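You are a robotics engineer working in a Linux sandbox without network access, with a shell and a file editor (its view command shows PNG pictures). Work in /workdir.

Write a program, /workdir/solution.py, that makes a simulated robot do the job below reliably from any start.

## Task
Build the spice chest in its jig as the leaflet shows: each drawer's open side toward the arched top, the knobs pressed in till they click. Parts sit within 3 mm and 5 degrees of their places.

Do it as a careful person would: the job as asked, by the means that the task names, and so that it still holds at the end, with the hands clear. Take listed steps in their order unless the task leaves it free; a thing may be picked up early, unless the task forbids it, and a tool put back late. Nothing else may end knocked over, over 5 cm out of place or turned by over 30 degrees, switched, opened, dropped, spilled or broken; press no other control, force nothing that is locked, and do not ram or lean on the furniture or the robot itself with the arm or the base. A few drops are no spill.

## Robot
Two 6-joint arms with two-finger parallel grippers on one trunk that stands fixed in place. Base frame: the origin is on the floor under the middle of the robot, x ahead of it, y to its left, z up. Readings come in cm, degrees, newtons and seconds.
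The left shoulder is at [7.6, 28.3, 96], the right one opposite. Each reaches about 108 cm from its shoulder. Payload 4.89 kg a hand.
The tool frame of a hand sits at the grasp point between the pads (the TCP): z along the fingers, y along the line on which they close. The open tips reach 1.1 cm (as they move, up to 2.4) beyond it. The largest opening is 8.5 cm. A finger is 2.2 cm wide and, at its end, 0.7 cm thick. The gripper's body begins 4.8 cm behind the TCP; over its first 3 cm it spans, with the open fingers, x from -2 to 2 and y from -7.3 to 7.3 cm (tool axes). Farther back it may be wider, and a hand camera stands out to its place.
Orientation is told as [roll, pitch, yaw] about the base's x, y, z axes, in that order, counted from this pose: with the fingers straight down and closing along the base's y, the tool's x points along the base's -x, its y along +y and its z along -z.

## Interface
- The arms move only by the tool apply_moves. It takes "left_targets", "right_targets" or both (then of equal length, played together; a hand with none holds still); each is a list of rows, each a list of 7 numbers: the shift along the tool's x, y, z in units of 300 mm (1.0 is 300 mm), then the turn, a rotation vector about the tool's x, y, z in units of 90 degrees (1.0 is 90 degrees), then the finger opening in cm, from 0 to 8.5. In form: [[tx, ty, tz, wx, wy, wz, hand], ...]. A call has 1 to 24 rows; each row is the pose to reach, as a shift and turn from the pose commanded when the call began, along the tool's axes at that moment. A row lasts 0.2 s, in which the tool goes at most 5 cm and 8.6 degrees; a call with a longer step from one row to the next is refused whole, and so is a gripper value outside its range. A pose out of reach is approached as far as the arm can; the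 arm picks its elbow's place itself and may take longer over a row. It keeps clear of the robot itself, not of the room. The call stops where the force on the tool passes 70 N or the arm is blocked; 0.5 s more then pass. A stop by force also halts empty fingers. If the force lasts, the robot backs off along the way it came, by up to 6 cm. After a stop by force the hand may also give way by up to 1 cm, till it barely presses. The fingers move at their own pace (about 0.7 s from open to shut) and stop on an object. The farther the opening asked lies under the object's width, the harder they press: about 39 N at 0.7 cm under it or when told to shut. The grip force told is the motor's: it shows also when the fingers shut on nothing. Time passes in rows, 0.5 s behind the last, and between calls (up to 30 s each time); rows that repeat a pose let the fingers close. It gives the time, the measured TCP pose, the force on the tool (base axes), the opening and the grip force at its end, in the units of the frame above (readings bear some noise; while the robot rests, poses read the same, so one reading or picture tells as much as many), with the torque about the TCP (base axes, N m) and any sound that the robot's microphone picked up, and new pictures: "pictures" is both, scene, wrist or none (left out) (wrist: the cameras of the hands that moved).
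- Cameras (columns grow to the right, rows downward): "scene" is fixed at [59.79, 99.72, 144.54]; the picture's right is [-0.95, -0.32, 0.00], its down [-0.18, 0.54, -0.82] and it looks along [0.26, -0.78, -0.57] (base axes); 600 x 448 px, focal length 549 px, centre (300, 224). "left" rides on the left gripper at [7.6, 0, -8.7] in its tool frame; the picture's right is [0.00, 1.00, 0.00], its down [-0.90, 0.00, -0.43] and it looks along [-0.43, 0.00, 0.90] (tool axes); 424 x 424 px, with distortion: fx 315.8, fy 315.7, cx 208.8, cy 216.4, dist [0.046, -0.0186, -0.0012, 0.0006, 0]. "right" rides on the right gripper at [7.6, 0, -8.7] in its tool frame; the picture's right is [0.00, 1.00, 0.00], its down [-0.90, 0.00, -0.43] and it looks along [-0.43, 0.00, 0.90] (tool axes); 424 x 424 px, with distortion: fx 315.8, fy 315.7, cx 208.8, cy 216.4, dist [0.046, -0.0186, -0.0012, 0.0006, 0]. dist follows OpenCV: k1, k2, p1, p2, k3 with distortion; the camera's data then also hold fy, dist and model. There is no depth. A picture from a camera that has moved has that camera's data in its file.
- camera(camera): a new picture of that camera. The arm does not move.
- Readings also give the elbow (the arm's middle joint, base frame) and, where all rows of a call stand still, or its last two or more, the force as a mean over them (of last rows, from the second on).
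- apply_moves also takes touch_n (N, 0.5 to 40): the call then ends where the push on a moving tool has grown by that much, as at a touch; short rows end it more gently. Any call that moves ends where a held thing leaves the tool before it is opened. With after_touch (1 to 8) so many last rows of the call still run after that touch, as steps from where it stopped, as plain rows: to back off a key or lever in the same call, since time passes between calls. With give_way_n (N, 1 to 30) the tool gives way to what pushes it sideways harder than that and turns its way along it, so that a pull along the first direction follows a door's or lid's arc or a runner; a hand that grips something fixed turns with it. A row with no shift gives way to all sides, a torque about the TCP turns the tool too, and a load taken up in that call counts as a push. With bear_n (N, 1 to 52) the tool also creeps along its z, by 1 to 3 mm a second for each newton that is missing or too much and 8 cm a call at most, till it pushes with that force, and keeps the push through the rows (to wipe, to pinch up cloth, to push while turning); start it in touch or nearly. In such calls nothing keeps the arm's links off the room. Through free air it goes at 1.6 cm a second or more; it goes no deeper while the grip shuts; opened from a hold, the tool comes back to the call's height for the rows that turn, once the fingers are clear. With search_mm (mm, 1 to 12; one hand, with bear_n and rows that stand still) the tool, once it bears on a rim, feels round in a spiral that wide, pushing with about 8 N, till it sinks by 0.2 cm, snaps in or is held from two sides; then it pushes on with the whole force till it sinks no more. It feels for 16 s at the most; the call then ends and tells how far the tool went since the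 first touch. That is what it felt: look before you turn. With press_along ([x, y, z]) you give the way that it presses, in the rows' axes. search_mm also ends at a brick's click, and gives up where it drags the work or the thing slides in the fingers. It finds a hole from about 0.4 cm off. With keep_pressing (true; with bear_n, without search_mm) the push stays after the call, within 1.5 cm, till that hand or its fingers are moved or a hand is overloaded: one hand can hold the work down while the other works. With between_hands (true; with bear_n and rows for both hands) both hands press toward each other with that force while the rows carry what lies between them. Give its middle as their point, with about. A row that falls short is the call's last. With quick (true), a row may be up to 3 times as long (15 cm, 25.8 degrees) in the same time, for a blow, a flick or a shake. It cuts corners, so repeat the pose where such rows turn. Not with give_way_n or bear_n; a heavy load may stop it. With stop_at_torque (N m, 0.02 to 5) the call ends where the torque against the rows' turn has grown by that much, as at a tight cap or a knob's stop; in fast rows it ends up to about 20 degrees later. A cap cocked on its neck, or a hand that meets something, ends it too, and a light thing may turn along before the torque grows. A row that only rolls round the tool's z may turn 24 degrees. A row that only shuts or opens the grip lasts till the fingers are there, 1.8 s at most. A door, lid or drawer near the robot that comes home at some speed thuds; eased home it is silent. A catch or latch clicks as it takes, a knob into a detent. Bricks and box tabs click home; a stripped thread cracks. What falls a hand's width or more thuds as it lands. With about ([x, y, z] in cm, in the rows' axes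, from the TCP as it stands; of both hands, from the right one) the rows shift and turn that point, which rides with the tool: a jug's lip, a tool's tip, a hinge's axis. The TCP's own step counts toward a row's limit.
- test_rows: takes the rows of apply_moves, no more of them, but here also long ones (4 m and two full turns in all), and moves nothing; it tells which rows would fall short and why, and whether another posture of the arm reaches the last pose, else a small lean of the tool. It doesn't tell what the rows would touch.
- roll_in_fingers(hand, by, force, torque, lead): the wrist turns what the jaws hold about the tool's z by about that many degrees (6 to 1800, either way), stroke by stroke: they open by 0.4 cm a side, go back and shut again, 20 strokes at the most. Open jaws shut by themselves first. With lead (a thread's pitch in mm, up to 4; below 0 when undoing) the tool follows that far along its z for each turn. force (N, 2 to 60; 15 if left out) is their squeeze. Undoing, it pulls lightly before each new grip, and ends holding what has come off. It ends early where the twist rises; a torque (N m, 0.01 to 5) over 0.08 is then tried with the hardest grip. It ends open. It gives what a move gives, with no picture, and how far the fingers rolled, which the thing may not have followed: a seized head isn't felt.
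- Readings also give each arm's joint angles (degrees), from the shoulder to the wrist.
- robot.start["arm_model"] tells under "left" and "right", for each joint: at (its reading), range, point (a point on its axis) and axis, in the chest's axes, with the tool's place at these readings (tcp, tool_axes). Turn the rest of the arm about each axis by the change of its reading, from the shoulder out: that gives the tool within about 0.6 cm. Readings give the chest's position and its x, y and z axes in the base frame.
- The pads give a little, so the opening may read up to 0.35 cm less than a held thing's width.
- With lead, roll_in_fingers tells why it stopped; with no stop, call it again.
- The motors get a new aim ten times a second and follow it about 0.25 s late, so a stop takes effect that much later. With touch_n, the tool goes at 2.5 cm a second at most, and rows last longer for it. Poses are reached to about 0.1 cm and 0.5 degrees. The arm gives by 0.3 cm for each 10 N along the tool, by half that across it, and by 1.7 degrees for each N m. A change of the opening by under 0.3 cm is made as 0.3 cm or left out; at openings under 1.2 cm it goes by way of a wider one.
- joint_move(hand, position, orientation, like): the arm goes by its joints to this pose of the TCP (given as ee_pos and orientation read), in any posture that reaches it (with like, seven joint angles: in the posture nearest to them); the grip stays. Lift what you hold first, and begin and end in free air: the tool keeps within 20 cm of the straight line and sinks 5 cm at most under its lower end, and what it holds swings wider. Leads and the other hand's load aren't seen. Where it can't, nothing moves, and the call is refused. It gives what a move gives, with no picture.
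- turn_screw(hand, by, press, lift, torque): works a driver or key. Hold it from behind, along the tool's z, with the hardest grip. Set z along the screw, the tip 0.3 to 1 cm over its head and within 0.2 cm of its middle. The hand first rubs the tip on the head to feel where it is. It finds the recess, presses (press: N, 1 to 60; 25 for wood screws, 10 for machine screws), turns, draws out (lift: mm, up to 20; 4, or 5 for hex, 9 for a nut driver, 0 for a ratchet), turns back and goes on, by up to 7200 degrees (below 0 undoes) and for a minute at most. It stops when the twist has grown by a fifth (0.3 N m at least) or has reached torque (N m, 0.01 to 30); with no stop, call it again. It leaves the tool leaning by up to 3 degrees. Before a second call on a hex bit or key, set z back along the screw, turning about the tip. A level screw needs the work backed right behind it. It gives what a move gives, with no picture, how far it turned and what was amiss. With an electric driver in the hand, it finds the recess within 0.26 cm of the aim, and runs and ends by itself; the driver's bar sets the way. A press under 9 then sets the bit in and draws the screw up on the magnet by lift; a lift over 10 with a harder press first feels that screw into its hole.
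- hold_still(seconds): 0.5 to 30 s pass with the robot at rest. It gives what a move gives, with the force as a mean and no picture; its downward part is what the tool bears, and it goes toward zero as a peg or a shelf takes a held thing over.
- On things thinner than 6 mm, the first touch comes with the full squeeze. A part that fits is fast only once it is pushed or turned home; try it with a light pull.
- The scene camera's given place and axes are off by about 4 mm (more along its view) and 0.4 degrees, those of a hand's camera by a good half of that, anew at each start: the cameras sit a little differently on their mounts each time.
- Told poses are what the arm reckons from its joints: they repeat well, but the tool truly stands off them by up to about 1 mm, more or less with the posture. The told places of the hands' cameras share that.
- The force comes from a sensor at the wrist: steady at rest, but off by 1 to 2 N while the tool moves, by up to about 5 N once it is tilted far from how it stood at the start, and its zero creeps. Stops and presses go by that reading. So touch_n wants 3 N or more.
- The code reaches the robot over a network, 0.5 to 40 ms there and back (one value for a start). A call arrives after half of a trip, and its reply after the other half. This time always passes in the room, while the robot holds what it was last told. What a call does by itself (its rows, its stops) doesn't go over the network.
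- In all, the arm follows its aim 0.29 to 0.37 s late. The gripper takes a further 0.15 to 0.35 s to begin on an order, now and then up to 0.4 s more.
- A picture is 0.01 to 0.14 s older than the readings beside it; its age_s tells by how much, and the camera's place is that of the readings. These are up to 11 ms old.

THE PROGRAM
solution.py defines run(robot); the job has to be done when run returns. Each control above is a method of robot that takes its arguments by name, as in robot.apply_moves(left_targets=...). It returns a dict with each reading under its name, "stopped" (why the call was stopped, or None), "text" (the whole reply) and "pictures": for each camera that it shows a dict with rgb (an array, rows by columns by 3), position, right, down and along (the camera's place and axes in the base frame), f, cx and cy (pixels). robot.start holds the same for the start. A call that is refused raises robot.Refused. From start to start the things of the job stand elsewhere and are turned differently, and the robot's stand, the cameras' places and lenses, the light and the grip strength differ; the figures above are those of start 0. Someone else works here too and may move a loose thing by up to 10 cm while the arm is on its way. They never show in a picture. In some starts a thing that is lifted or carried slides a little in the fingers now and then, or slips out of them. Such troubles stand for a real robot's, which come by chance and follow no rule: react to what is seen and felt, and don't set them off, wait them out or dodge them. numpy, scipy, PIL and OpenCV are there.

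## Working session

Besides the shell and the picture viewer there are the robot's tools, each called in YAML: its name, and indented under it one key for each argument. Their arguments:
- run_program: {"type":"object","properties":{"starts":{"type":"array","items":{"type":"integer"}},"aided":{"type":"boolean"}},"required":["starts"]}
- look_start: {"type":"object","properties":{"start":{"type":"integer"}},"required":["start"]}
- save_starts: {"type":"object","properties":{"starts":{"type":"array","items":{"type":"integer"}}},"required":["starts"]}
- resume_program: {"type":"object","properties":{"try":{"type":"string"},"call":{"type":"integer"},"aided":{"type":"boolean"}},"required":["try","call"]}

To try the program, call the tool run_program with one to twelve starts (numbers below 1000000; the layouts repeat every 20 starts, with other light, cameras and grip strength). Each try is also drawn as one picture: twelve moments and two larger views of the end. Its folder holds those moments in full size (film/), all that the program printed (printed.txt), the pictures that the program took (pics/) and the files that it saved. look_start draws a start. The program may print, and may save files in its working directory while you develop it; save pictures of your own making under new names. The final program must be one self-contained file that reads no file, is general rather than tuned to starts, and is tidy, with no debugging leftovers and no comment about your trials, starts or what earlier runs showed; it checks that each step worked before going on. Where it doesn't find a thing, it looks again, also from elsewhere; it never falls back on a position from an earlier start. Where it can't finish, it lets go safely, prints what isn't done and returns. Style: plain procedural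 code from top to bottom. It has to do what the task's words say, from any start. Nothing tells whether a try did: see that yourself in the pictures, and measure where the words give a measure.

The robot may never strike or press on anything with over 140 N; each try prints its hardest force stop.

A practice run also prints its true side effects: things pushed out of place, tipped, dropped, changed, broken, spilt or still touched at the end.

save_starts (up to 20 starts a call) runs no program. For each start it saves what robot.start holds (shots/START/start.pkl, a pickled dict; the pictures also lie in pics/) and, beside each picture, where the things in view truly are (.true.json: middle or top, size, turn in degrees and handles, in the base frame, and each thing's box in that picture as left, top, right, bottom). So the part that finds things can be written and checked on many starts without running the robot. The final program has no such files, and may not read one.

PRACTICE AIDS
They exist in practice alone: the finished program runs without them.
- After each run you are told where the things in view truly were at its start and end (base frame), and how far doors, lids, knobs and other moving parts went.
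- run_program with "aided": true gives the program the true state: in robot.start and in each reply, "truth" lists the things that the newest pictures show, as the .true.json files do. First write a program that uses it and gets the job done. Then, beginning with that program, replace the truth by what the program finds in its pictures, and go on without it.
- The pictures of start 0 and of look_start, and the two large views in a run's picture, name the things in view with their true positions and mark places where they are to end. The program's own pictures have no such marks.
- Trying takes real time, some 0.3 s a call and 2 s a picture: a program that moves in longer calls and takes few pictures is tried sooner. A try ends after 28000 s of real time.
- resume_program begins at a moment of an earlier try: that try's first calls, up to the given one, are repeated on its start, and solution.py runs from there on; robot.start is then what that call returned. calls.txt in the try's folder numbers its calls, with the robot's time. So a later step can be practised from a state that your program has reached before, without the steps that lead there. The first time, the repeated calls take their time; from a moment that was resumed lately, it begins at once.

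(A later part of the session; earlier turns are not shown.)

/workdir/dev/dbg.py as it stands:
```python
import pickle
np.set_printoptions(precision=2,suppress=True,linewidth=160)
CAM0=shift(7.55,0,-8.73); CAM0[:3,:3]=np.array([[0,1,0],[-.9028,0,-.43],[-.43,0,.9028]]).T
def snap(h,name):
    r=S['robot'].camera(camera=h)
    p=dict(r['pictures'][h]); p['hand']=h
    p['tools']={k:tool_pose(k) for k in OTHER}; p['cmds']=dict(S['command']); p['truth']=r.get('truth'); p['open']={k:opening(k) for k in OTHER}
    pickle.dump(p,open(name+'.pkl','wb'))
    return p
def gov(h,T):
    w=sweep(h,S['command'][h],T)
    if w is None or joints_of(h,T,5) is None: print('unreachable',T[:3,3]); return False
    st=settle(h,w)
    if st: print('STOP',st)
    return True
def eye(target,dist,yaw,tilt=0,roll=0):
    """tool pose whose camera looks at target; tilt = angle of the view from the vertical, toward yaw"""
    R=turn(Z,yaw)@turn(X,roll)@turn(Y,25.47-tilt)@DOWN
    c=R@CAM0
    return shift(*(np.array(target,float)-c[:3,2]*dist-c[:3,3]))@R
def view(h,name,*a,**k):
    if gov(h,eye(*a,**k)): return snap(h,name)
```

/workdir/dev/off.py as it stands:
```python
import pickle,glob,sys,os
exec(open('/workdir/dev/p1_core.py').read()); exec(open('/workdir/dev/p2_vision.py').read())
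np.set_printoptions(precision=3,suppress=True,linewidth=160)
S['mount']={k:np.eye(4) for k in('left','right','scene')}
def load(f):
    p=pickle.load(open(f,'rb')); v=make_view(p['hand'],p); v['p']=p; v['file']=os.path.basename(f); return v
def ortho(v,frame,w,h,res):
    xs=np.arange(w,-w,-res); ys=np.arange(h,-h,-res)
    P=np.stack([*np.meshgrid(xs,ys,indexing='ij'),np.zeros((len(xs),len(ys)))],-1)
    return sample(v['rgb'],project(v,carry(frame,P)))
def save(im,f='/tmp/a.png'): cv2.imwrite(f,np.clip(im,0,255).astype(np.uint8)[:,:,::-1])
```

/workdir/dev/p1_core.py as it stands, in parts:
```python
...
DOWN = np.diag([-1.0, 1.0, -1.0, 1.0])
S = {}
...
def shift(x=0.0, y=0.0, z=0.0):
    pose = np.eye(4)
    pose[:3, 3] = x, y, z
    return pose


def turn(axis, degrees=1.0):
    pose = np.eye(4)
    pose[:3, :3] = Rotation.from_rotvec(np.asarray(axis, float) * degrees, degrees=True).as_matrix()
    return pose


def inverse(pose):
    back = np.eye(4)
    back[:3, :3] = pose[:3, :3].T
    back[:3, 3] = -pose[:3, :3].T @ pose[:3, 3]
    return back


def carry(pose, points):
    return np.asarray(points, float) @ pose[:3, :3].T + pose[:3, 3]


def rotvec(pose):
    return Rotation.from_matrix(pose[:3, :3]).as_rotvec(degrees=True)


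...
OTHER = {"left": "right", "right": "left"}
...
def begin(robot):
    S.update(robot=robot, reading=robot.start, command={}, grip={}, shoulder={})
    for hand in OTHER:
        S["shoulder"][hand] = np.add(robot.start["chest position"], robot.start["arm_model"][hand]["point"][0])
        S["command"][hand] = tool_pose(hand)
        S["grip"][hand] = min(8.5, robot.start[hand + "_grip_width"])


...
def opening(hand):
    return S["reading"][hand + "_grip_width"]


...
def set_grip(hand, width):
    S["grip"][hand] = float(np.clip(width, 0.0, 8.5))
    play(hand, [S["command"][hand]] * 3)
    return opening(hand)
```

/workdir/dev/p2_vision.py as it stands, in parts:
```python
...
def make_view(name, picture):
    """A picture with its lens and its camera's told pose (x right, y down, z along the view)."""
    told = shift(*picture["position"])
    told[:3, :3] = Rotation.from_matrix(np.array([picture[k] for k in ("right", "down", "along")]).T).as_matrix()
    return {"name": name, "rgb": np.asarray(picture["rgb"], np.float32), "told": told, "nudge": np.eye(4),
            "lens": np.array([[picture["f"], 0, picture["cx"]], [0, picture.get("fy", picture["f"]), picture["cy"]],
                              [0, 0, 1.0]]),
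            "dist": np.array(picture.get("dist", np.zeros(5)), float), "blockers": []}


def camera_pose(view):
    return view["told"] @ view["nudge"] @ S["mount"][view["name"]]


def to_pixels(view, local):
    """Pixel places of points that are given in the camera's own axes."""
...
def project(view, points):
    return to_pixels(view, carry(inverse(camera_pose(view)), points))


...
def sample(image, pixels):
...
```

View /tmp/a.png

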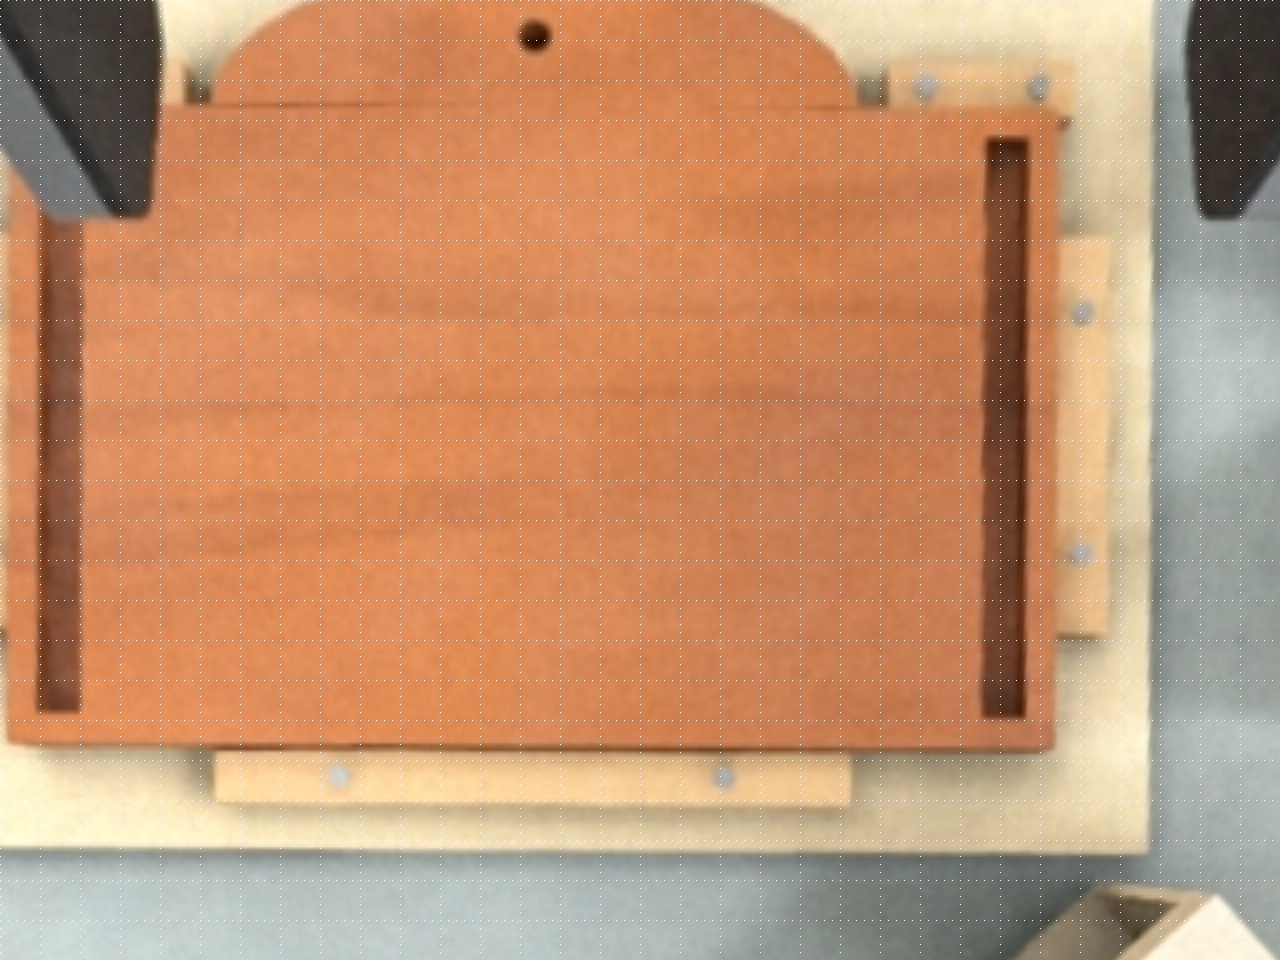

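```bash
cd /workdir/dev && cat > p3_fit.py <<'E'
# ---------------------------------------------------------------- fitting shapes to pictures

def box(low, high, pose=np.eye(4)):
    """A box as (pose of its middle, half sizes)."""
    low, high = np.minimum(low, high).astype(float), np.maximum(low, high).astype(float)
    return pose @ shift(*(low + high) / 2), (high - low) / 2


def tip_reach(width):
    """How far the finger tips stand beyond the TCP at this opening."""
    return 2.4 - 1.3 * (width / 8.5) ** 2.4


def hand_boxes(tool, width):
    tip = tip_reach(width)
    boxes = [box((-2.0, -7.3, -7.8), (2.0, 7.3, -4.8), tool), box((-4.2, -4.2, -28.0), (4.2, 4.2, -7.8), tool)]
    for side in (1, -1):
        boxes.append(box((-1.15, side * width / 2, tip - 4.0), (1.15, side * (width / 2 + 0.8), tip), tool))
        boxes.append(box((-1.5, side * (width / 2 + 0.5), -4.8), (1.5, side * (width / 2 + 2.6), tip - 2.2), tool))
    return boxes


def hidden(origin, points, boxes, margin):
    """Which points are screened from the origin by one of the boxes."""
    screened = np.zeros(len(points), bool)
    for pose, half in boxes:
        back = inverse(pose)
        start = carry(back, origin)
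        way = carry(back, points) - start
        way[np.abs(way) < 1e-9] = 1e-9
        a, b = (-half - margin - start) / way, (half + margin - start) / way
        enter, leave = np.minimum(a, b).max(1), np.maximum(a, b).min(1)
        screened |= (enter < leave) & (enter < 1) & (leave > 0)
    return screened


def rim(corners, normal, colour=None, gap=0.3, closed=True):
    """Points along a face's outline, which runs counterclockwise round its material.

    Each row holds the point, the edge's direction, the face's normal and the colour weights under which
    the face is brighter than its neighbour (zeros where either may be the brighter).
    """
    corners = np.asarray(corners, float)
    rows = []
    for a, b in list(zip(corners, np.roll(corners, -1, 0)))[:None if closed else -1]:
        length = np.linalg.norm(b - a)
        inset = min(0.15, length * 0.35)
        for at in np.linspace(inset, length - inset, max(2, int(length / gap) + 1)):
            rows.append([*(a + (b - a) * at / length), *((b - a) / length), *normal, *(colour or (0, 0, 0))])
    return np.array(rows)


def oblong(x0, x1, y0, y1, z):
    return [(x0, y0, z), (x1, y0, z), (x1, y1, z), (x0, y1, z)]


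def find_edges(view, body, others, reach):
    """Looks across each visible outline point for its edge in the picture."""
    pose, edges = body["pose"], body["edges"]
    camera = camera_pose(view)
    points, along, normal = carry(pose, edges[:, :3]), edges[:, 3:6] @ pose[:3, :3].T, edges[:, 6:9] @ pose[:3, :3].T
    sight = camera[:3, 3] - points
    sight /= np.linalg.norm(sight, axis=1)[:, None]
    pixels = project(view, points)
    size = np.array(view["rgb"].shape[1::-1])
    index = np.flatnonzero(((sight * normal).sum(1) > 0.15) & (-sight @ camera[:3, 2] > 0.5)
                           & (np.abs((sight * along).sum(1)) < 0.97) & np.all((pixels > 4) & (pixels < size - 5), 1))
    index = index[~hidden(camera[:3, 3], points[index], [(pose @ p, h) for p, h in body["boxes"]], -0.04)]
    screens = view["blockers"] + [(other["pose"] @ p, h) for other in others for p, h in other["boxes"]]
    index = index[~hidden(camera[:3, 3], points[index], screens, body.get("margin", 0.08))]
    if not len(index):
        return index, np.zeros((0, 2)), np.zeros((0, 2)), np.zeros(0)
    points, along, normal, pixels = points[index], along[index], normal[index], pixels[index]
    tangent = project(view, points + 0.02 * along) - pixels
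    tangent /= np.linalg.norm(tangent, axis=1)[:, None]
    across = tangent[:, ::-1] * (1, -1)
    across *= np.sign(((project(view, points + 0.02 * np.cross(normal, along)) - pixels) * across).sum(1))[:, None]
    offsets = np.arange(-reach - 2.5, reach + 2.51, 0.5)
    spots = pixels[:, None] + offsets[None, :, None] * across[:, None]
    profile = sum(sample(view["rgb"], spots + side * tangent[:, None]) for side in (-1.2, 0, 1.2)) / 3
    slope = (profile[:, 3:-1] - profile[:, 1:-3]) * 0.6 + (profile[:, 4:] - profile[:, :-4]) * 0.3
    colour = edges[index, 9:12]
    strength = np.where(colour.any(1)[:, None], (slope * colour[:, None]).sum(2), np.linalg.norm(slope, axis=2) * 0.6)
    offsets = offsets[2:-2]
    peak = (strength[:, 1:-1] >= strength[:, :-2]) & (strength[:, 1:-1] > strength[:, 2:])
    best = 1 + np.argmax(peak * np.sqrt(np.maximum(strength[:, 1:-1], 0)) / (1 + (offsets[1:-1] / reach) ** 2), 1)
    rows = np.arange(len(best))
    low, top, high = (strength[rows, best + k] for k in (-1, 0, 1))
    at = offsets[best] + 0.25 * np.clip((high - low) / np.maximum(2 * top - low - high, 1e-6), -1, 1)
    weight = peak[rows, best - 1] * np.clip((top - 4.0) / 12.0, 0, 1)
    return index, pixels + at[:, None] * across, across, weight


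def twist(step):
    return shift(*step[:3]) @ turn(np.degrees(step[3:]))


def untwist(pose):
    return np.r_[pose[:3, 3], np.radians(rotvec(pose))]


def spread(x, y, z, roll, pitch, yaw):
    return np.maximum([x, y, z, *np.radians([roll, pitch, yaw])], 1e-6)


def fit(views, bodies, reaches, loose=0.3, mounts=()):
    """Moves the bodies, and a little the cameras, till the bodies' outlines lie on the pictures' edges.

    A body's "spread" says how far it may stray, in its own axes, from where it was at first. Each body
    gets a "score": the share of its visible outline that has found an edge close by.
    """
    blocks = [(body, "pose", body["pose"], body["spread"]) for body in bodies]
    blocks += [(view, "nudge", np.eye(4), loose * spread(0.1, 0.1, 0.1, 0.15, 0.15, 0.15)) for view in views]
    blocks += [(S["mount"], name, np.eye(4), spread(0.25, 0.25, 0.3, 0.3, 0.3, 0.3)) for name in mounts]
    for reach in reaches:
        found = [(v, b, find_edges(view, body, [o for o in bodies if o is not body], reach))
                 for v, view in enumerate(views) for b, body in enumerate(bodies) if len(body["edges"])]
        for _ in range(3):
            weights = np.concatenate([block[3] ** -2 for block in blocks])
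            matrix = np.diag(weights)
            pull = -weights * np.concatenate([untwist(inverse(first) @ owner[key]) for owner, key, first, _ in blocks])
            tally = np.zeros((len(bodies), 2))
            for v, b, (index, targets, across, weight) in found:
                if not len(index):
                    continue
                view, body = views[v], bodies[b]
                relative = inverse(camera_pose(view)) @ body["pose"]
                own = body["edges"][index, :3]
                local = carry(relative, own)
                pixels = to_pixels(view, local)
                miss = ((targets - pixels) * across).sum(1)
                gradient = np.stack([((to_pixels(view, local + 1e-3 * e) - pixels) * across).sum(1) * 1e3 for e in np.eye(3)], 1)
                turned = gradient @ relative[:3, :3]
                by_camera = -np.c_[gradient, np.cross(local, gradient)]
                parts = [(b, np.c_[turned, np.cross(own, turned)]), (len(bodies) + v, by_camera)]
                if view["name"] in mounts:
                    parts.append((len(bodies) + len(views) + mounts.index(view["name"]), by_camera))
                columns = np.concatenate([np.arange(6) + 6 * k for k, _ in parts])
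                jacobian = np.hstack([part for _, part in parts])
                trust = 2.0 * weight / (1 + (miss / max(0.35, 0.3 * reach)) ** 2) ** 2 / max(1.0, reach / 2) ** 2
                matrix[np.ix_(columns, columns)] += jacobian.T @ (jacobian * trust[:, None])
                pull[columns] += jacobian.T @ (miss * trust)
                tally[b] += ((np.abs(miss) < 0.8) & (weight > 0.1)).sum(), len(index)
            for (owner, key, _, _), step in zip(blocks, np.linalg.solve(matrix, pull).reshape(-1, 6)):
                owner[key] = owner[key] @ twist(step)
    for body, (good, count) in zip(bodies, tally):
        body["score"], body["seen"] = good / max(count, 1), count


E
cat >> off.py <<'E'
exec(open('/workdir/dev/p3_fit.py').read())
_load=load
def load(f):
    v=_load(f); p=v['p']
    for h in OTHER: v['blockers']+=hand_boxes(p['tools'][h],p['open'][h])
    return v
def draw(v,bodies,scale=2,reach=2):
    im=cv2.resize(v['rgb'],None,fx=scale,fy=scale,interpolation=cv2.INTER_CUBIC)
    for b in bodies:
        if not len(b['edges']): continue
        idx,t,a,w=find_edges(v,b,[o for o in bodies if o is not b],reach)
        if not len(idx): continue
        px=project(v,carry(b['pose'],b['edges'][idx,:3])); m=np.abs(((t-px)*a).sum(1))
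        for q,mm,ww in zip(px,m,w):
            cv2.circle(im,tuple(np.round(((q+.5)*scale-.5)*16).astype(int)),16,(0,255,0) if mm<.8 and ww>.1 else (0,0,255),-1,cv2.LINE_AA,4)
    return im[::-1,::-1] if v['name']!='scene' else im
def grid(ims,cols,f='/tmp/a.png'):
    ims=list(ims)
    while len(ims)%cols: ims.append(np.zeros_like(ims[0]))
    save(np.vstack([np.hstack(ims[i:i+cols]) for i in range(0,len(ims),cols)]),f)
def edge_stats(views,body,others,groups,reach=2):
    """mean outward offset (cm) of the found edges for each group of outline rows"""
    acc={}
    for v in views:
        idx,t,a,w=find_edges(v,body,others,reach)
        if not len(idx): continue
        P=carry(body['pose'],body['edges'][idx,:3]); px=project(v,P)
        inn=np.cross(body['edges'][idx,6:9],body['edges'][idx,3:6])@body['pose'][:3,:3].T
        g=((project(v,P+0.01*inn)-px)*a).sum(1)*100
        m=((t-px)*a).sum(1)
        for i,mm,gg,ww in zip(idx,m,g,w):
            if ww>.3: acc.setdefault(groups[i],[]).append((mm,gg))
    out={}
    for k,l in acc.items():
        l=np.array(l); out[k]=(-np.median(l[:,0]/l[:,1]),len(l),np.std(l[:,0]))
    return out
E
cat > m1.py <<'E'
exec(open('/workdir/dev/off.py').read())
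RED=(1,-.8,0); LUM=(.5,.3,.2)
def back(W=13.1,H=8.0,gy=11.8,gw=.55,gl=7.2):
    parts=[]
    o=oblong(-H,H,-W,W,0)
    names=[]
    for k in range(4):
        e=rim([o[k],o[(k+1)%4]],Z,(0.5,-1,0) ,closed=False)
        e=e[~((e[:,0]>H-.01)&(np.abs(e[:,1])<8.6))]
        parts.append(e); names+=[f'o{k}']*len(e)
    for s in(1,-1):
        o=oblong(-gl,gl,s*gy-gw,s*gy+gw,0)[::-1]
        for k in range(4):
            e=rim([o[k],o[(k+1)%4]],Z,LUM,closed=False); parts.append(e); names+=[f'g{s}_{k}']*len(e)
    return np.vstack(parts),names
vs=[load(f) for f in sorted(glob.glob('/workdir/runs/004_start0/j[lr]*.pkl'))]
e,names=back()
B=dict(pose=shift(85.4,15.7,76.1)@turn(Z,-0.3),edges=e,boxes=[],spread=spread(1,1,1,1,1,3))
fit(vs,[B],[6,4,3,2,1.5],mounts=['left','right'])
print(B['pose'][:3,3],rotvec(B['pose']),B['score'],B['seen'])
for h in OTHER: print(h,S['mount'][h][:3,3],rotvec(S['mount'][h]))
for v in vs: print(v['file'],v['nudge'][:3,3],rotvec(v['nudge']))
for k,x in sorted(edge_stats(vs,B,[],names).items()): print(k,np.array(x))
grid([draw(v,[B],1.5) for v in vs[:6]],3)
E
python3 m1.py
```

```text
[85.005 15.991 76.034] [0.129 0.111 0.115] 0.7346394984326019 6380.0
left [ 0.149 -0.256  0.092] [ 0.076  0.323 -0.397]
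right [-0.134  0.12   0.348] [ 0.239  0.636 -0.393]
jl00.pkl [-0.031  0.049 -0.017] [-0.058 -0.04  -0.001]
jl01.pkl [-0.007  0.041  0.071] [-0.029 -0.018 -0.001]
jl02.pkl [-0.057 -0.037 -0.067] [ 0.018 -0.051  0.007]
jl03.pkl [ 0.032 -0.012  0.032] [0.049 0.056 0.009]
jl05.pkl [ 0.052  0.031 -0.024] [-0.042  0.056 -0.001]
jl06.pkl [ 0.014 -0.015  0.005] [ 0.013  0.021 -0.01 ]
jl09.pkl [ 0.038 -0.008 -0.004] [ 0.006  0.029 -0.009]
jl10.pkl [-0.029 -0.002  0.001] [ 0.002 -0.024  0.007]
jl11.pkl [-0.007 -0.085  0.064] [ 0.124 -0.022 -0.015]
jl12.pkl [ 0.012 -0.022 -0.001] [ 0.013  0.016 -0.008]
jl13.pkl [-0.013  0.055 -0.058] [-0.093 -0.015  0.013]
jr00.pkl [-0.02  -0.001 -0.066] [-0.01  -0.025  0.019]
jr01.pkl [-0.082 -0.026 -0.065] [-0.006 -0.077  0.018]
jr02.pkl [0.024 0.008 0.042] [ 0.013  0.    -0.004]
jr03.pkl [0.023 0.024 0.034] [-0.006  0.039 -0.008]
jr04.pkl [ 0.042 -0.019 -0.002] [ 0.02   0.04  -0.018]
jr05.pkl [ 0.023 -0.017  0.003] [0.01  0.02  0.013]
jr06.pkl [-0.013  0.034  0.057] [-0.015  0.018 -0.028]
g-1_0 [ -0.005 706.      1.253]
g-1_1 [-0.206 60.     0.887]
g-1_2 [  0.021 592.      1.084]
g-1_3 [ 0.103 53.     1.222]
g1_0 [  0.011 606.      0.178]
g1_1 [-0.151 43.     0.855]
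g1_2 [  0.003 631.      0.289]
g1_3 [ 0.096 56.     1.062]
o0 [  0.009 792.      0.817]
o1 [  0.147 386.      1.002]
o2 [  0.019 636.      0.836]
o3 [   0.002 1314.       0.602]
```

```bash
cd /workdir/dev && sed -i 's/^fit(vs,\[B\].*/fit(vs,[B],[10,10,8,6,6,4,4,3,3,2,2,1.5],mounts=["left","right"])/' m1.py && python3 m1.py
```

```text
[84.947 16.099 76.011] [-0.148 -0.092  0.05 ] 0.8138198757763975 6440.0
left [ 0.162 -0.449  0.104] [-0.134  0.38  -0.309]
right [-0.007 -0.127  0.326] [-0.047  0.487 -0.403]
jl00.pkl [-0.012  0.05  -0.   ] [-0.056 -0.016 -0.002]
jl01.pkl [0.012 0.058 0.071] [-0.042 -0.004  0.005]
jl02.pkl [-0.011  0.01   0.038] [-0.002 -0.012  0.004]
jl03.pkl [ 0.037 -0.015 -0.023] [0.017 0.047 0.   ]
jl05.pkl [ 0.04   0.009 -0.075] [-0.022  0.042 -0.008]
jl06.pkl [-0.047 -0.027 -0.045] [ 0.017 -0.039 -0.01 ]
jl09.pkl [ 0.083  0.038 -0.002] [-0.025  0.066 -0.011]
jl10.pkl [-0.091  0.021  0.023] [-0.015 -0.07   0.007]
jl11.pkl [-0.064 -0.089  0.043] [ 0.106 -0.061 -0.002]
jl12.pkl [ 0.057 -0.101  0.025] [ 0.083  0.052 -0.002]
jl13.pkl [-0.003  0.038 -0.055] [-0.064  0.004  0.011]
jr00.pkl [ 0.009  0.005 -0.055] [-0.015  0.018  0.017]
jr01.pkl [-0.036  0.025  0.03 ] [-0.027 -0.052 -0.015]
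jr02.pkl [-0.017 -0.022 -0.025] [-0.007 -0.003 -0.003]
jr03.pkl [ 0.037 -0.011 -0.031] [-0.001  0.035  0.004]
jr04.pkl [-0.036 -0.034  0.032] [ 0.063 -0.05  -0.014]
jr05.pkl [ 0.019 -0.004  0.002] [-0.006  0.016  0.004]
jr06.pkl [0.023 0.04  0.049] [-0.007  0.046 -0.002]
g-1_0 [  0.006 831.      0.144]
g-1_1 [-0.151 65.     0.602]
g-1_2 [  0.009 781.      0.134]
g-1_3 [ 0.09  60.     1.059]
g1_0 [  0.014 625.      0.133]
g1_1 [-0.159 38.     0.566]
g1_2 [  0.001 645.      0.185]
g1_3 [ 0.1   56.     1.181]
o0 [  0.014 608.      1.098]
o1 [  0.12  386.      0.799]
o2 [  0.024 654.      0.819]
o3 [   0.002 1319.       0.61 ]
```

View /tmp/a.png

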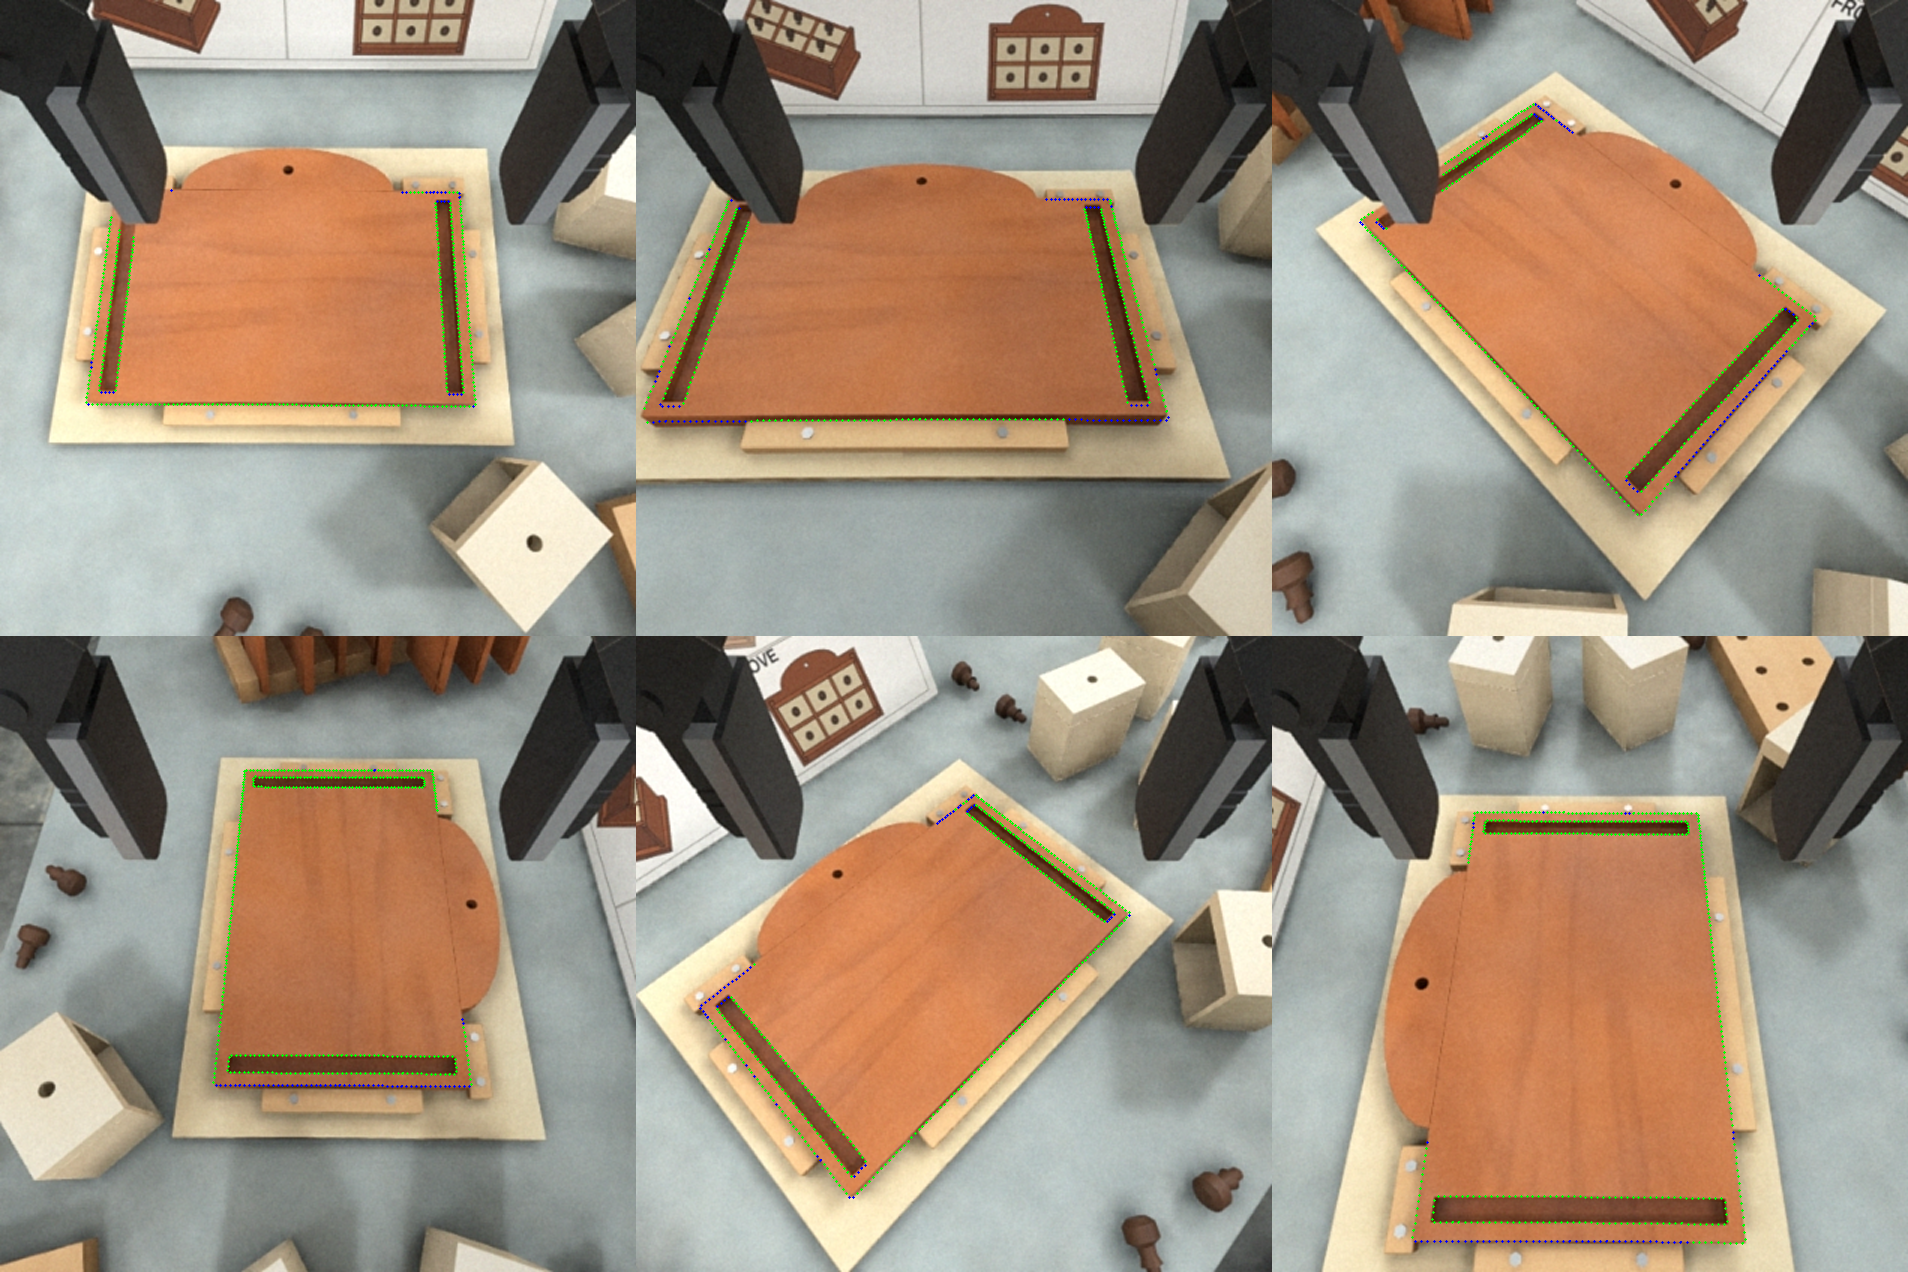

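```bash
cd /workdir/dev && python3 - <<'E'
s=open('p3_fit.py').read()
a=s.index('def rim('); b=s.index('def oblong')
s=s[:a]+'''def rim(corners, normal, crease, outline, gap=0.3, closed=True):
    """Points along a face's outline, which runs counterclockwise round its material.

    Each row holds the point, the edge's direction, the face's normal and two sets of colour weights under
    which the face is the brighter side: one for where the adjoining face shows, one for where it does not.
    """
    corners = np.asarray(corners, float)
    rows = []
    for a, b in list(zip(corners, np.roll(corners, -1, 0)))[:None if closed else -1]:
        length = np.linalg.norm(b - a)
        inset = min(0.15, length * 0.35)
        for at in np.linspace(inset, length - inset, max(2, int(length / gap) + 1)):
            rows.append([*(a + (b - a) * at / length), *((b - a) / length), *normal, *crease, *outline])
    return np.array(rows)


'''+s[b:]
s=s.replace('''    index = np.flatnonzero(((sight * normal).sum(1) > 0.15) &''','''    colours = np.where(((sight * np.cross(along, normal)).sum(1) > 0)[:, None], edges[:, 9:12], edges[:, 12:15])
    index = np.flatnonzero(~np.isnan(colours[:, 0]) & ((sight * normal).sum(1) > 0.15) &''')
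s=s.replace("colour = edges[index, 9:12]","colour = colours[index]")
s=s.replace('''def box(low''','''BRIGHT, REDDER, DEEPER, EITHER, UNUSED = (0.5, 0.3, 0.2), (1.0, -0.7, -0.1), (0.5, -1.0, 0.0), (0.0,) * 3, (np.nan,) * 3


def box(low''')
open('p3_fit.py','w').write(s)
s=open('m1.py').read()
s=s.replace("Z,(0.5,-1,0) ,closed","Z,UNUSED,DEEPER,closed").replace("Z,LUM,closed","Z,BRIGHT,BRIGHT,closed")
s=s.replace("gw=.55,gl=7.2","gw=.55,gl=7.15").replace("H=8.0","H=7.9")
open('m1.py','w').write(s)
E
python3 m1.py
```

```text
[85.015 16.072 76.197] [-0.077 -0.025 -0.088] 0.9082493314132895 4861.0
left [ 0.216 -0.449 -0.12 ] [-0.094  0.267 -0.201]
right [-0.06  -0.086  0.106] [-0.036  0.529 -0.249]
jl00.pkl [-0.011  0.003 -0.01 ] [ 0.002 -0.017 -0.001]
jl01.pkl [-0.001 -0.003 -0.006] [ 0.012 -0.003 -0.005]
jl02.pkl [0.039 0.018 0.025] [-0.003  0.044 -0.02 ]
jl03.pkl [-0.035  0.028  0.007] [-0.043 -0.046  0.009]
jl05.pkl [-0.018  0.012 -0.052] [-0.028 -0.038 -0.012]
jl06.pkl [0.051 0.047 0.024] [-0.057  0.069  0.006]
jl09.pkl [ 0.069 -0.042  0.006] [ 0.045  0.048 -0.008]
jl10.pkl [-0.122 -0.042  0.026] [ 0.04  -0.09  -0.008]
jl11.pkl [0.074 0.014 0.025] [0.001 0.064 0.005]
jl12.pkl [-0.047 -0.055  0.021] [ 0.05  -0.043  0.022]
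jl13.pkl [ 0.003  0.015 -0.068] [-0.021  0.019  0.009]
jr00.pkl [ 0.01  -0.007 -0.047] [0.008 0.017 0.018]
jr01.pkl [ 0.033 -0.018  0.008] [0.022 0.047 0.001]
jr02.pkl [ 0.041 -0.     0.003] [-0.016  0.065 -0.001]
jr03.pkl [-0.031  0.035  0.009] [-0.05  -0.053 -0.007]
jr04.pkl [ 0.004 -0.031  0.01 ] [ 0.038 -0.003 -0.012]
jr05.pkl [-0.025 -0.015  0.   ] [ 0.014 -0.041  0.013]
jr06.pkl [-0.032  0.036  0.019] [-0.017 -0.02  -0.018]
g-1_0 [  0.006 780.      0.222]
g-1_1 [-0.03  58.     0.955]
g-1_2 [  0.009 766.      0.132]
g-1_3 [ 0.002 60.     0.851]
g1_0 [  0.014 600.      0.145]
g1_1 [-0.03  39.     0.761]
g1_2 [  0.001 619.      0.183]
g1_3 [-0.04  52.     0.815]
o0 [  0.001 413.      0.565]
o1 [  0.075 348.      0.853]
o2 [  0.018 577.      0.517]
o3 [  0.005 478.      0.17 ]
```

```bash
cd /workdir/dev && cat >> off.py <<'E'
def dimfit(views,bodies,reaches,mounts,loose=0.3,intr=False,gs=0.2):
    """like fit, with a free outward offset per edge group (body['groups']), optional height offset ('hgroups') and lens"""
    keys=sorted({g for b in bodies for g in b['groups'] if g}|{g for b in bodies for g in b.get('hgroups',[]) if g})
    tot=np.zeros(len(keys))
    blocks=[(b,'pose',b['pose'],b['spread']) for b in bodies]+[(v,'nudge',np.eye(4),loose*spread(.1,.1,.1,.15,.15,.15)) for v in views]+[(S['mount'],n,np.eye(4),spread(.25,.25,.3,.3,.3,.3)) for n in mounts]
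    nb=6*len(blocks); N=nb+len(keys)+4*len(mounts); it=np.zeros(4*len(mounts))
    for b in bodies:
        G=np.zeros((len(b['edges']),3,len(keys)))
        for i,g in enumerate(b['groups']):
            if g: G[i,:,keys.index(g)]+=np.cross(b['edges'][i,3:6],b['edges'][i,6:9])
        for i,g in enumerate(b.get('hgroups',[])):
            if g: G[i,:,keys.index(g)]+=b['edges'][i,6:9]
        b['G']=G
    for reach in reaches:
        found=[(v,b,find_edges(view,body,[o for o in bodies if o is not body],reach)) for v,view in enumerate(views) for b,body in enumerate(bodies) if len(body['edges'])]
        for _ in range(3):
            w=np.concatenate([b[3]**-2 for b in blocks]+[np.full(len(keys),gs**-2.)]+[np.array([3,3,3,.03])**-2.*(1 if intr else 1e8)]*len(mounts))
            M=np.diag(w); pull=-w*np.concatenate([untwist(inverse(f)@o[k]) for o,k,f,_ in blocks]+[tot,it]); ms=[]
            for v,b,(index,targets,across,weight) in found:
                if not len(index): continue
                view,body=views[v],bodies[b]
                rel=inverse(camera_pose(view))@body['pose']; own=body['edges'][index,:3]; local=carry(rel,own); px=to_pixels(view,local)
                miss=((targets-px)*across).sum(1)
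                g=np.stack([((to_pixels(view,local+1e-3*e)-px)*across).sum(1)*1e3 for e in np.eye(3)],1); t=g@rel[:3,:3]
                J=np.zeros((len(index),N)); bc=-np.c_[g,np.cross(local,g)]
                J[:,6*b:6*b+6]=np.c_[t,np.cross(own,t)]; k=len(bodies)+v; J[:,6*k:6*k+6]=bc
                if view['name'] in mounts:
                    m=mounts.index(view['name']); k=len(bodies)+len(views)+m; J[:,6*k:6*k+6]=bc
                    xy=local[:,:2]/local[:,2:]; o=nb+len(keys)+4*m
                    J[:,o]=(xy*across).sum(1); J[:,o+1:o+3]=across; J[:,o+3]=316*(xy*across).sum(1)*(xy**2).sum(1)
                J[:,nb:nb+len(keys)]=np.einsum('ni,nik->nk',t,body['G'][index])
                tr=2*weight/(1+(miss/max(.35,.3*reach))**2)**2/max(1,reach/2)**2
                M+=J.T@(J*tr[:,None]); pull+=J.T@(miss*tr); ms.append(miss[weight>.3])
            d=np.linalg.solve(M,pull)
            for (o,k,_,_),s in zip(blocks,d[:nb].reshape(-1,6)): o[k]=o[k]@twist(s)
            dk=d[nb:nb+len(keys)]; tot+=dk
            for b in bodies: b['edges'][:,:3]+=b['G']@dk
            di=d[nb+len(keys):]; it+=di
            for view in views:
                if view['name'] in mounts:
                    a=di[4*mounts.index(view['name']):][:4]; view['lens']+=np.array([[a[0],0,a[1]],[0,a[0],a[2]],[0,0,0]]); view['dist'][0]+=a[3]
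    sd=np.sqrt(np.diag(np.linalg.inv(M))); ms=np.concatenate(ms)
    print('mad px',np.median(np.abs(ms))*1.48,'inl',np.mean(np.abs(ms)<.8),'intr',it,sd[nb+len(keys):])
    print('  '.join(f'{k}:{tot[i]:+.3f}({sd[nb+i]:.3f})' for i,k in enumerate(keys)))
    for m,h in enumerate(mounts):
        k=6*(len(bodies)+len(views)+m); print(h,S['mount'][h][:3,3],rotvec(S['mount'][h]),'sd',sd[k:k+3],np.degrees(sd[k+3:k+6]))
    n=np.array([np.r_[v['nudge'][:3,3],rotvec(v['nudge'])] for v in views]); print('nudge rms',np.sqrt((n**2).mean(0)))
E
cat > m1.py <<'E'
exec(open('/workdir/dev/off.py').read())
def back(W=13.1,H=7.9,gy=11.8,gw=.55,gl=7.15):
    parts=[];names=[]
    o=oblong(-H,H,-W,W,0)
    for k in range(4):
        e=rim([o[k],o[(k+1)%4]],Z,UNUSED,DEEPER,closed=False)
        e=e[~((e[:,0]>H-.01)&(np.abs(e[:,1])<8.6))]
        parts.append(e); names+=[['W','Htop','W','Hbot'][k]]*len(e)
    for s in(1,-1):
        o=oblong(-gl,gl,s*gy-gw,s*gy+gw,0)[::-1]
        for k in range(4):
            e=rim([o[k],o[(k+1)%4]],Z,BRIGHT,BRIGHT,closed=False,gap=.3 if k%2==0 else .1); parts.append(e)
            names+=['gend' if k%2 else 'gout' if abs(e[0,1])>gy else 'gin']*len(e)
    return np.vstack(parts),names
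for intr in (False,True):
    S['mount']={k:np.eye(4) for k in('left','right','scene')}
    vs=[load(f) for f in sorted(glob.glob('/workdir/runs/004_start0/j[lr]*.pkl'))]
    e,names=back()
    B=dict(pose=shift(85.0,16.07,76.1),edges=e,groups=names,boxes=[],spread=spread(1,1,1,1,1,3))
    dimfit(vs,[B],[10,8,6,6,4,4,3,3,2,2,1.5],['left','right'],intr=intr)
    print(B['pose'][:3,3],rotvec(B['pose']))
    if not intr:
      for v in vs: print(v['file'],v['nudge'][:3,3],rotvec(v['nudge']))
E
python3 m1.py
```

```text
mad px 0.11746247886299116 inl 0.9709591134887275 intr [ 0. -0. -0.  0. -0.  0.  0.  0.] [0. 0. 0. 0. 0. 0. 0. 0.]
Hbot:+0.005(0.011)  Htop:-0.002(0.011)  W:-0.152(0.015)  gend:+0.010(0.009)  gin:-0.138(0.012)  gout:+0.165(0.013)
left [ 0.191 -0.238  0.075] [-0.056  0.293 -0.292] sd [0.03  0.046 0.088] [0.039 0.054 0.083]
right [-0.009  0.044  0.298] [-0.095  0.449 -0.357] sd [0.038 0.064 0.078] [0.046 0.065 0.076]
nudge rms [0.018 0.022 0.016 0.02  0.016 0.01 ]
[85.039 16.013 76.434] [-0.013  0.055  0.007]
jl00.pkl [-0.018  0.006  0.013] [ 0.003 -0.026  0.006]
jl01.pkl [-0.005  0.02   0.   ] [-0.001 -0.004 -0.01 ]
jl02.pkl [-0.009  0.002 -0.003] [ 0.003 -0.01  -0.011]
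jl03.pkl [-0.007 -0.028 -0.027] [0.013 0.002 0.003]
jl05.pkl [ 0.02   0.022 -0.005] [-0.029  0.014  0.004]
jl06.pkl [0.018 0.007 0.004] [-0.014  0.03  -0.009]
jl09.pkl [ 0.003 -0.008  0.009] [ 0.008 -0.004  0.002]
jl10.pkl [-0.011 -0.008  0.   ] [ 0.004 -0.009 -0.001]
jl11.pkl [0.024 0.022 0.004] [-0.009  0.023  0.006]
jl12.pkl [-0.012 -0.041 -0.004] [ 0.028 -0.006  0.003]
jl13.pkl [-0.     0.001  0.01 ] [-0.008 -0.004 -0.001]
jr00.pkl [ 0.006 -0.034 -0.037] [ 0.042  0.011 -0.   ]
jr01.pkl [ 0.019 -0.01  -0.015] [-0.014  0.02   0.023]
jr02.pkl [ 0.016  0.005 -0.002] [-0.014  0.019 -0.   ]
jr03.pkl [-0.003  0.034  0.024] [-0.036 -0.008  0.001]
jr04.pkl [ 0.026 -0.012  0.002] [ 0.018  0.011 -0.003]
jr05.pkl [-0.015 -0.022 -0.003] [ 0.024 -0.021  0.003]
jr06.pkl [-0.048  0.04   0.034] [-0.022 -0.022 -0.031]
mad px 0.1143558834294894 inl 0.9711996948312035 intr [-0.102 -0.613 -0.543 -0.001 -0.935 -0.022 -0.295 -0.   ] [0.577 0.388 0.515 0.003 0.954 0.611 0.835 0.005]
Hbot:+0.006(0.013)  Htop:+0.002(0.014)  W:-0.147(0.020)  gend:+0.007(0.012)  gin:-0.133(0.017)  gout:+0.160(0.019)
left [ 0.176 -0.256  0.083] [ 0.008  0.223 -0.275] sd [0.032 0.05  0.095] [0.073 0.07  0.085]
right [-0.006  0.047  0.382] [-0.026  0.44  -0.353] sd [0.042 0.068 0.124] [0.137 0.098 0.076]
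nudge rms [0.018 0.022 0.014 0.019 0.016 0.01 ]
[85.041 16.015 76.427] [-0.013  0.058 -0.   ]
```

```bash
cd /workdir/dev && cat >> off.py <<'E'
def mount0():
    S['mount']['left']=shift(.191,-.238,.075)@turn(np.array([-.056,.293,-.292])); S['mount']['right']=shift(-.009,.044,.298)@turn(np.array([-.095,.449,-.357]))
def gridlines(im,n):
    im=im.copy()
    for i in range(0,im.shape[0],n): im[i,::6]=255
    for i in range(0,im.shape[1],n): im[::6,i]=255
    return im
E
python3 - <<'E'
exec(open('/workdir/dev/off.py').read()); mount0()
d='/workdir/runs/004_start0/'
a=gridlines(ortho(load(d+'rl04.pkl'),shift(79.8,46.6,82.7)@turn(Z,21),1.5,8,0.01),50)
b=gridlines(ortho(load(d+'rl01.pkl'),shift(79.8,46.6,82.7)@turn(Z,21),1.5,8,0.01),50)
c=gridlines(ortho(load(d+'rl02.pkl'),shift(92.55,51.5,82.0)@turn(Z,21)@shift(0,5,0),3,8,0.01),50)
save(np.vstack([a,b,c]))
E
```

```text
(no output)
```

View /tmp/a.png

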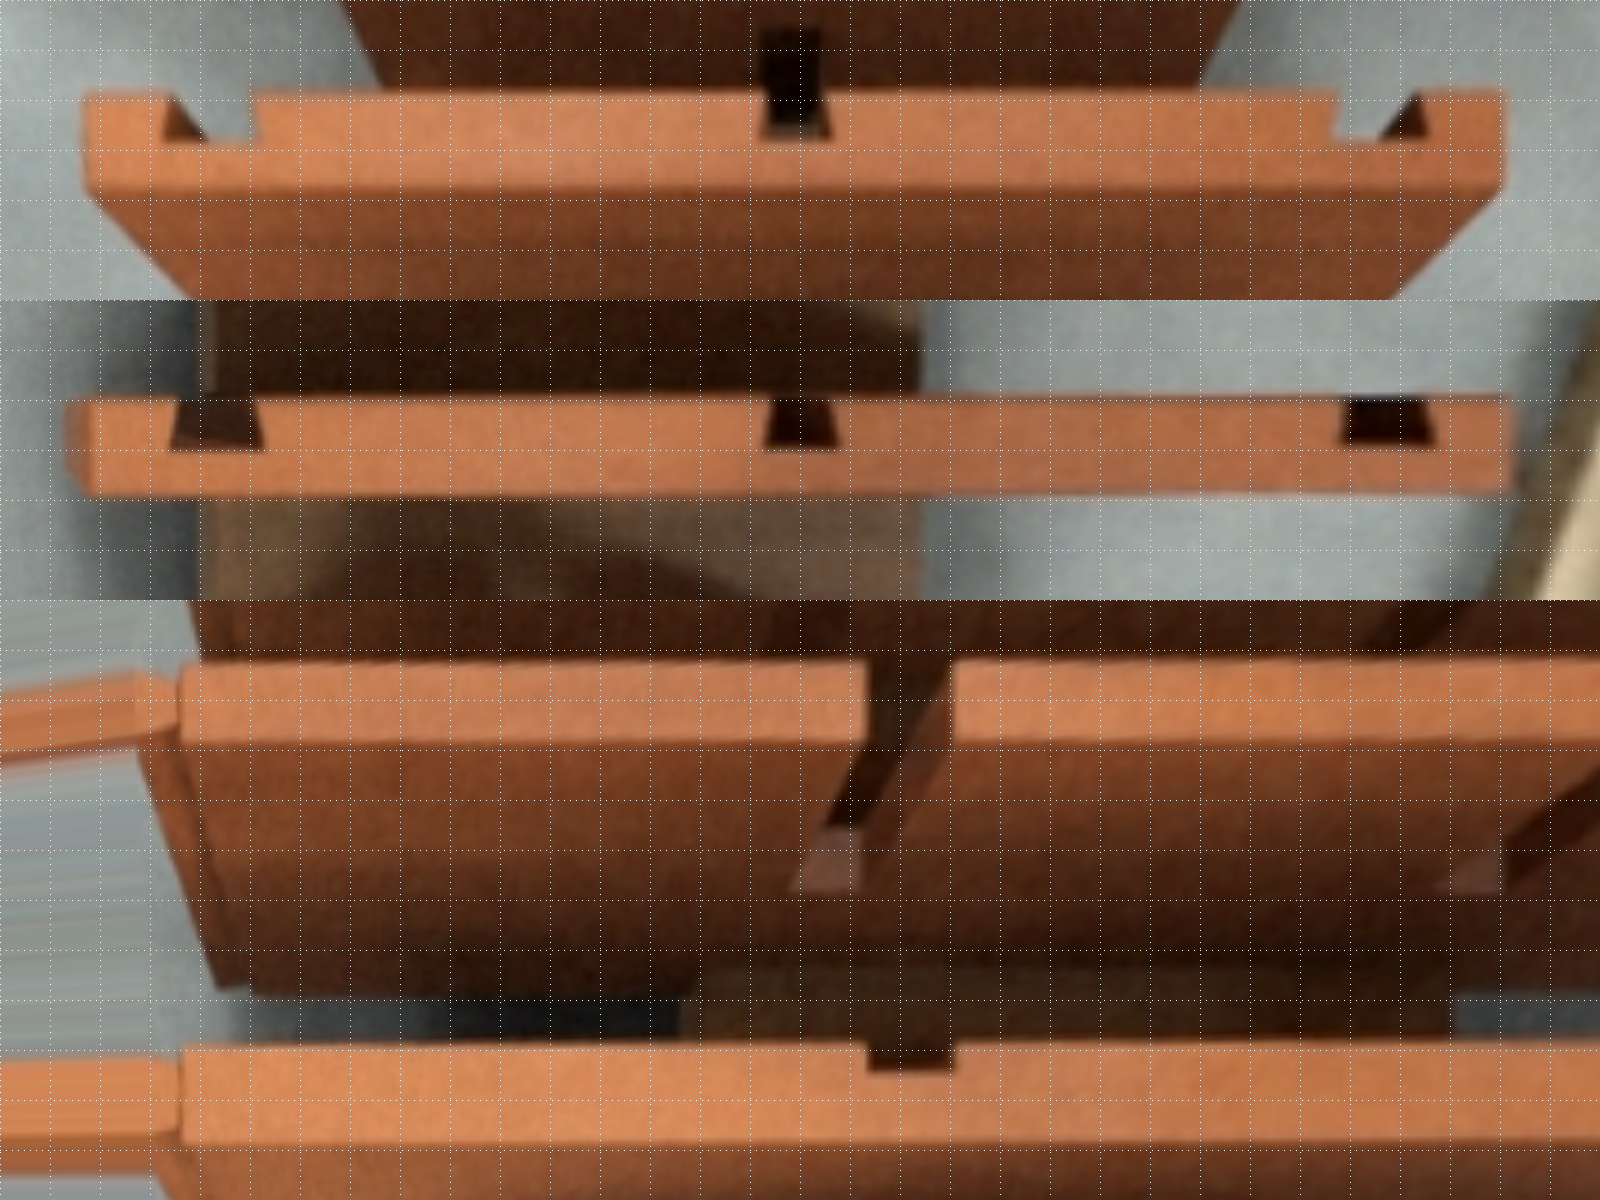

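```bash
cd /workdir/dev && cat > ex4.py <<'E'
def run(robot):
    begin(robot)
    gov('left',shift(68,22,100)@turn(Z,-90)@DOWN)
    view('right','g_side',[68,22,105],30,90,80)
    gov('left',shift(68,22,100)@turn(Z,-180+10)@DOWN)
    gov('left',shift(68,22,100)@turn(Z,0)@DOWN)
    view('right','g_cam',[68,22,108],32,90,80)
    gov('left',shift(68,22,100)@turn(Z,90)@DOWN)
    view('right','g_open',[68,22,102],22,90,85)
    for w in (8.5,7,5,3,2,1,0):
        print(w,set_grip('left',w),S['reading']['left_grip_force'],S['reading']['time'])
        snap('right',f'g_w{w}'); snap('left',f'o_w{w}')
    set_grip('left',8.5)
    gov('right',shift(55,-40,105)@DOWN)
    k=0
    for a in [([63.6,18.9,75],14,0,25),([63.6,18.9,75],14,58,25),([63.6,18.9,75],15,58,50),([63.6,18.9,75],15,-122,45),([63.6,18.9,75],14,-32,35)]:
        view('left',f'k{k}',*a); k+=1
    gov('left',shift(65,35,105)@DOWN)
    view('left','lf0',[105,14,85],50,0,45)
    view('left','lf1',[108,14,85],48,-45,45)
    gov('left',shift(65,45,105)@DOWN)
    view('right','lf2',[108,10,85],48,60,45)
E
cat p1_core.py dbg.py ex4.py > ../solution.py
```

```text
(no output)
```

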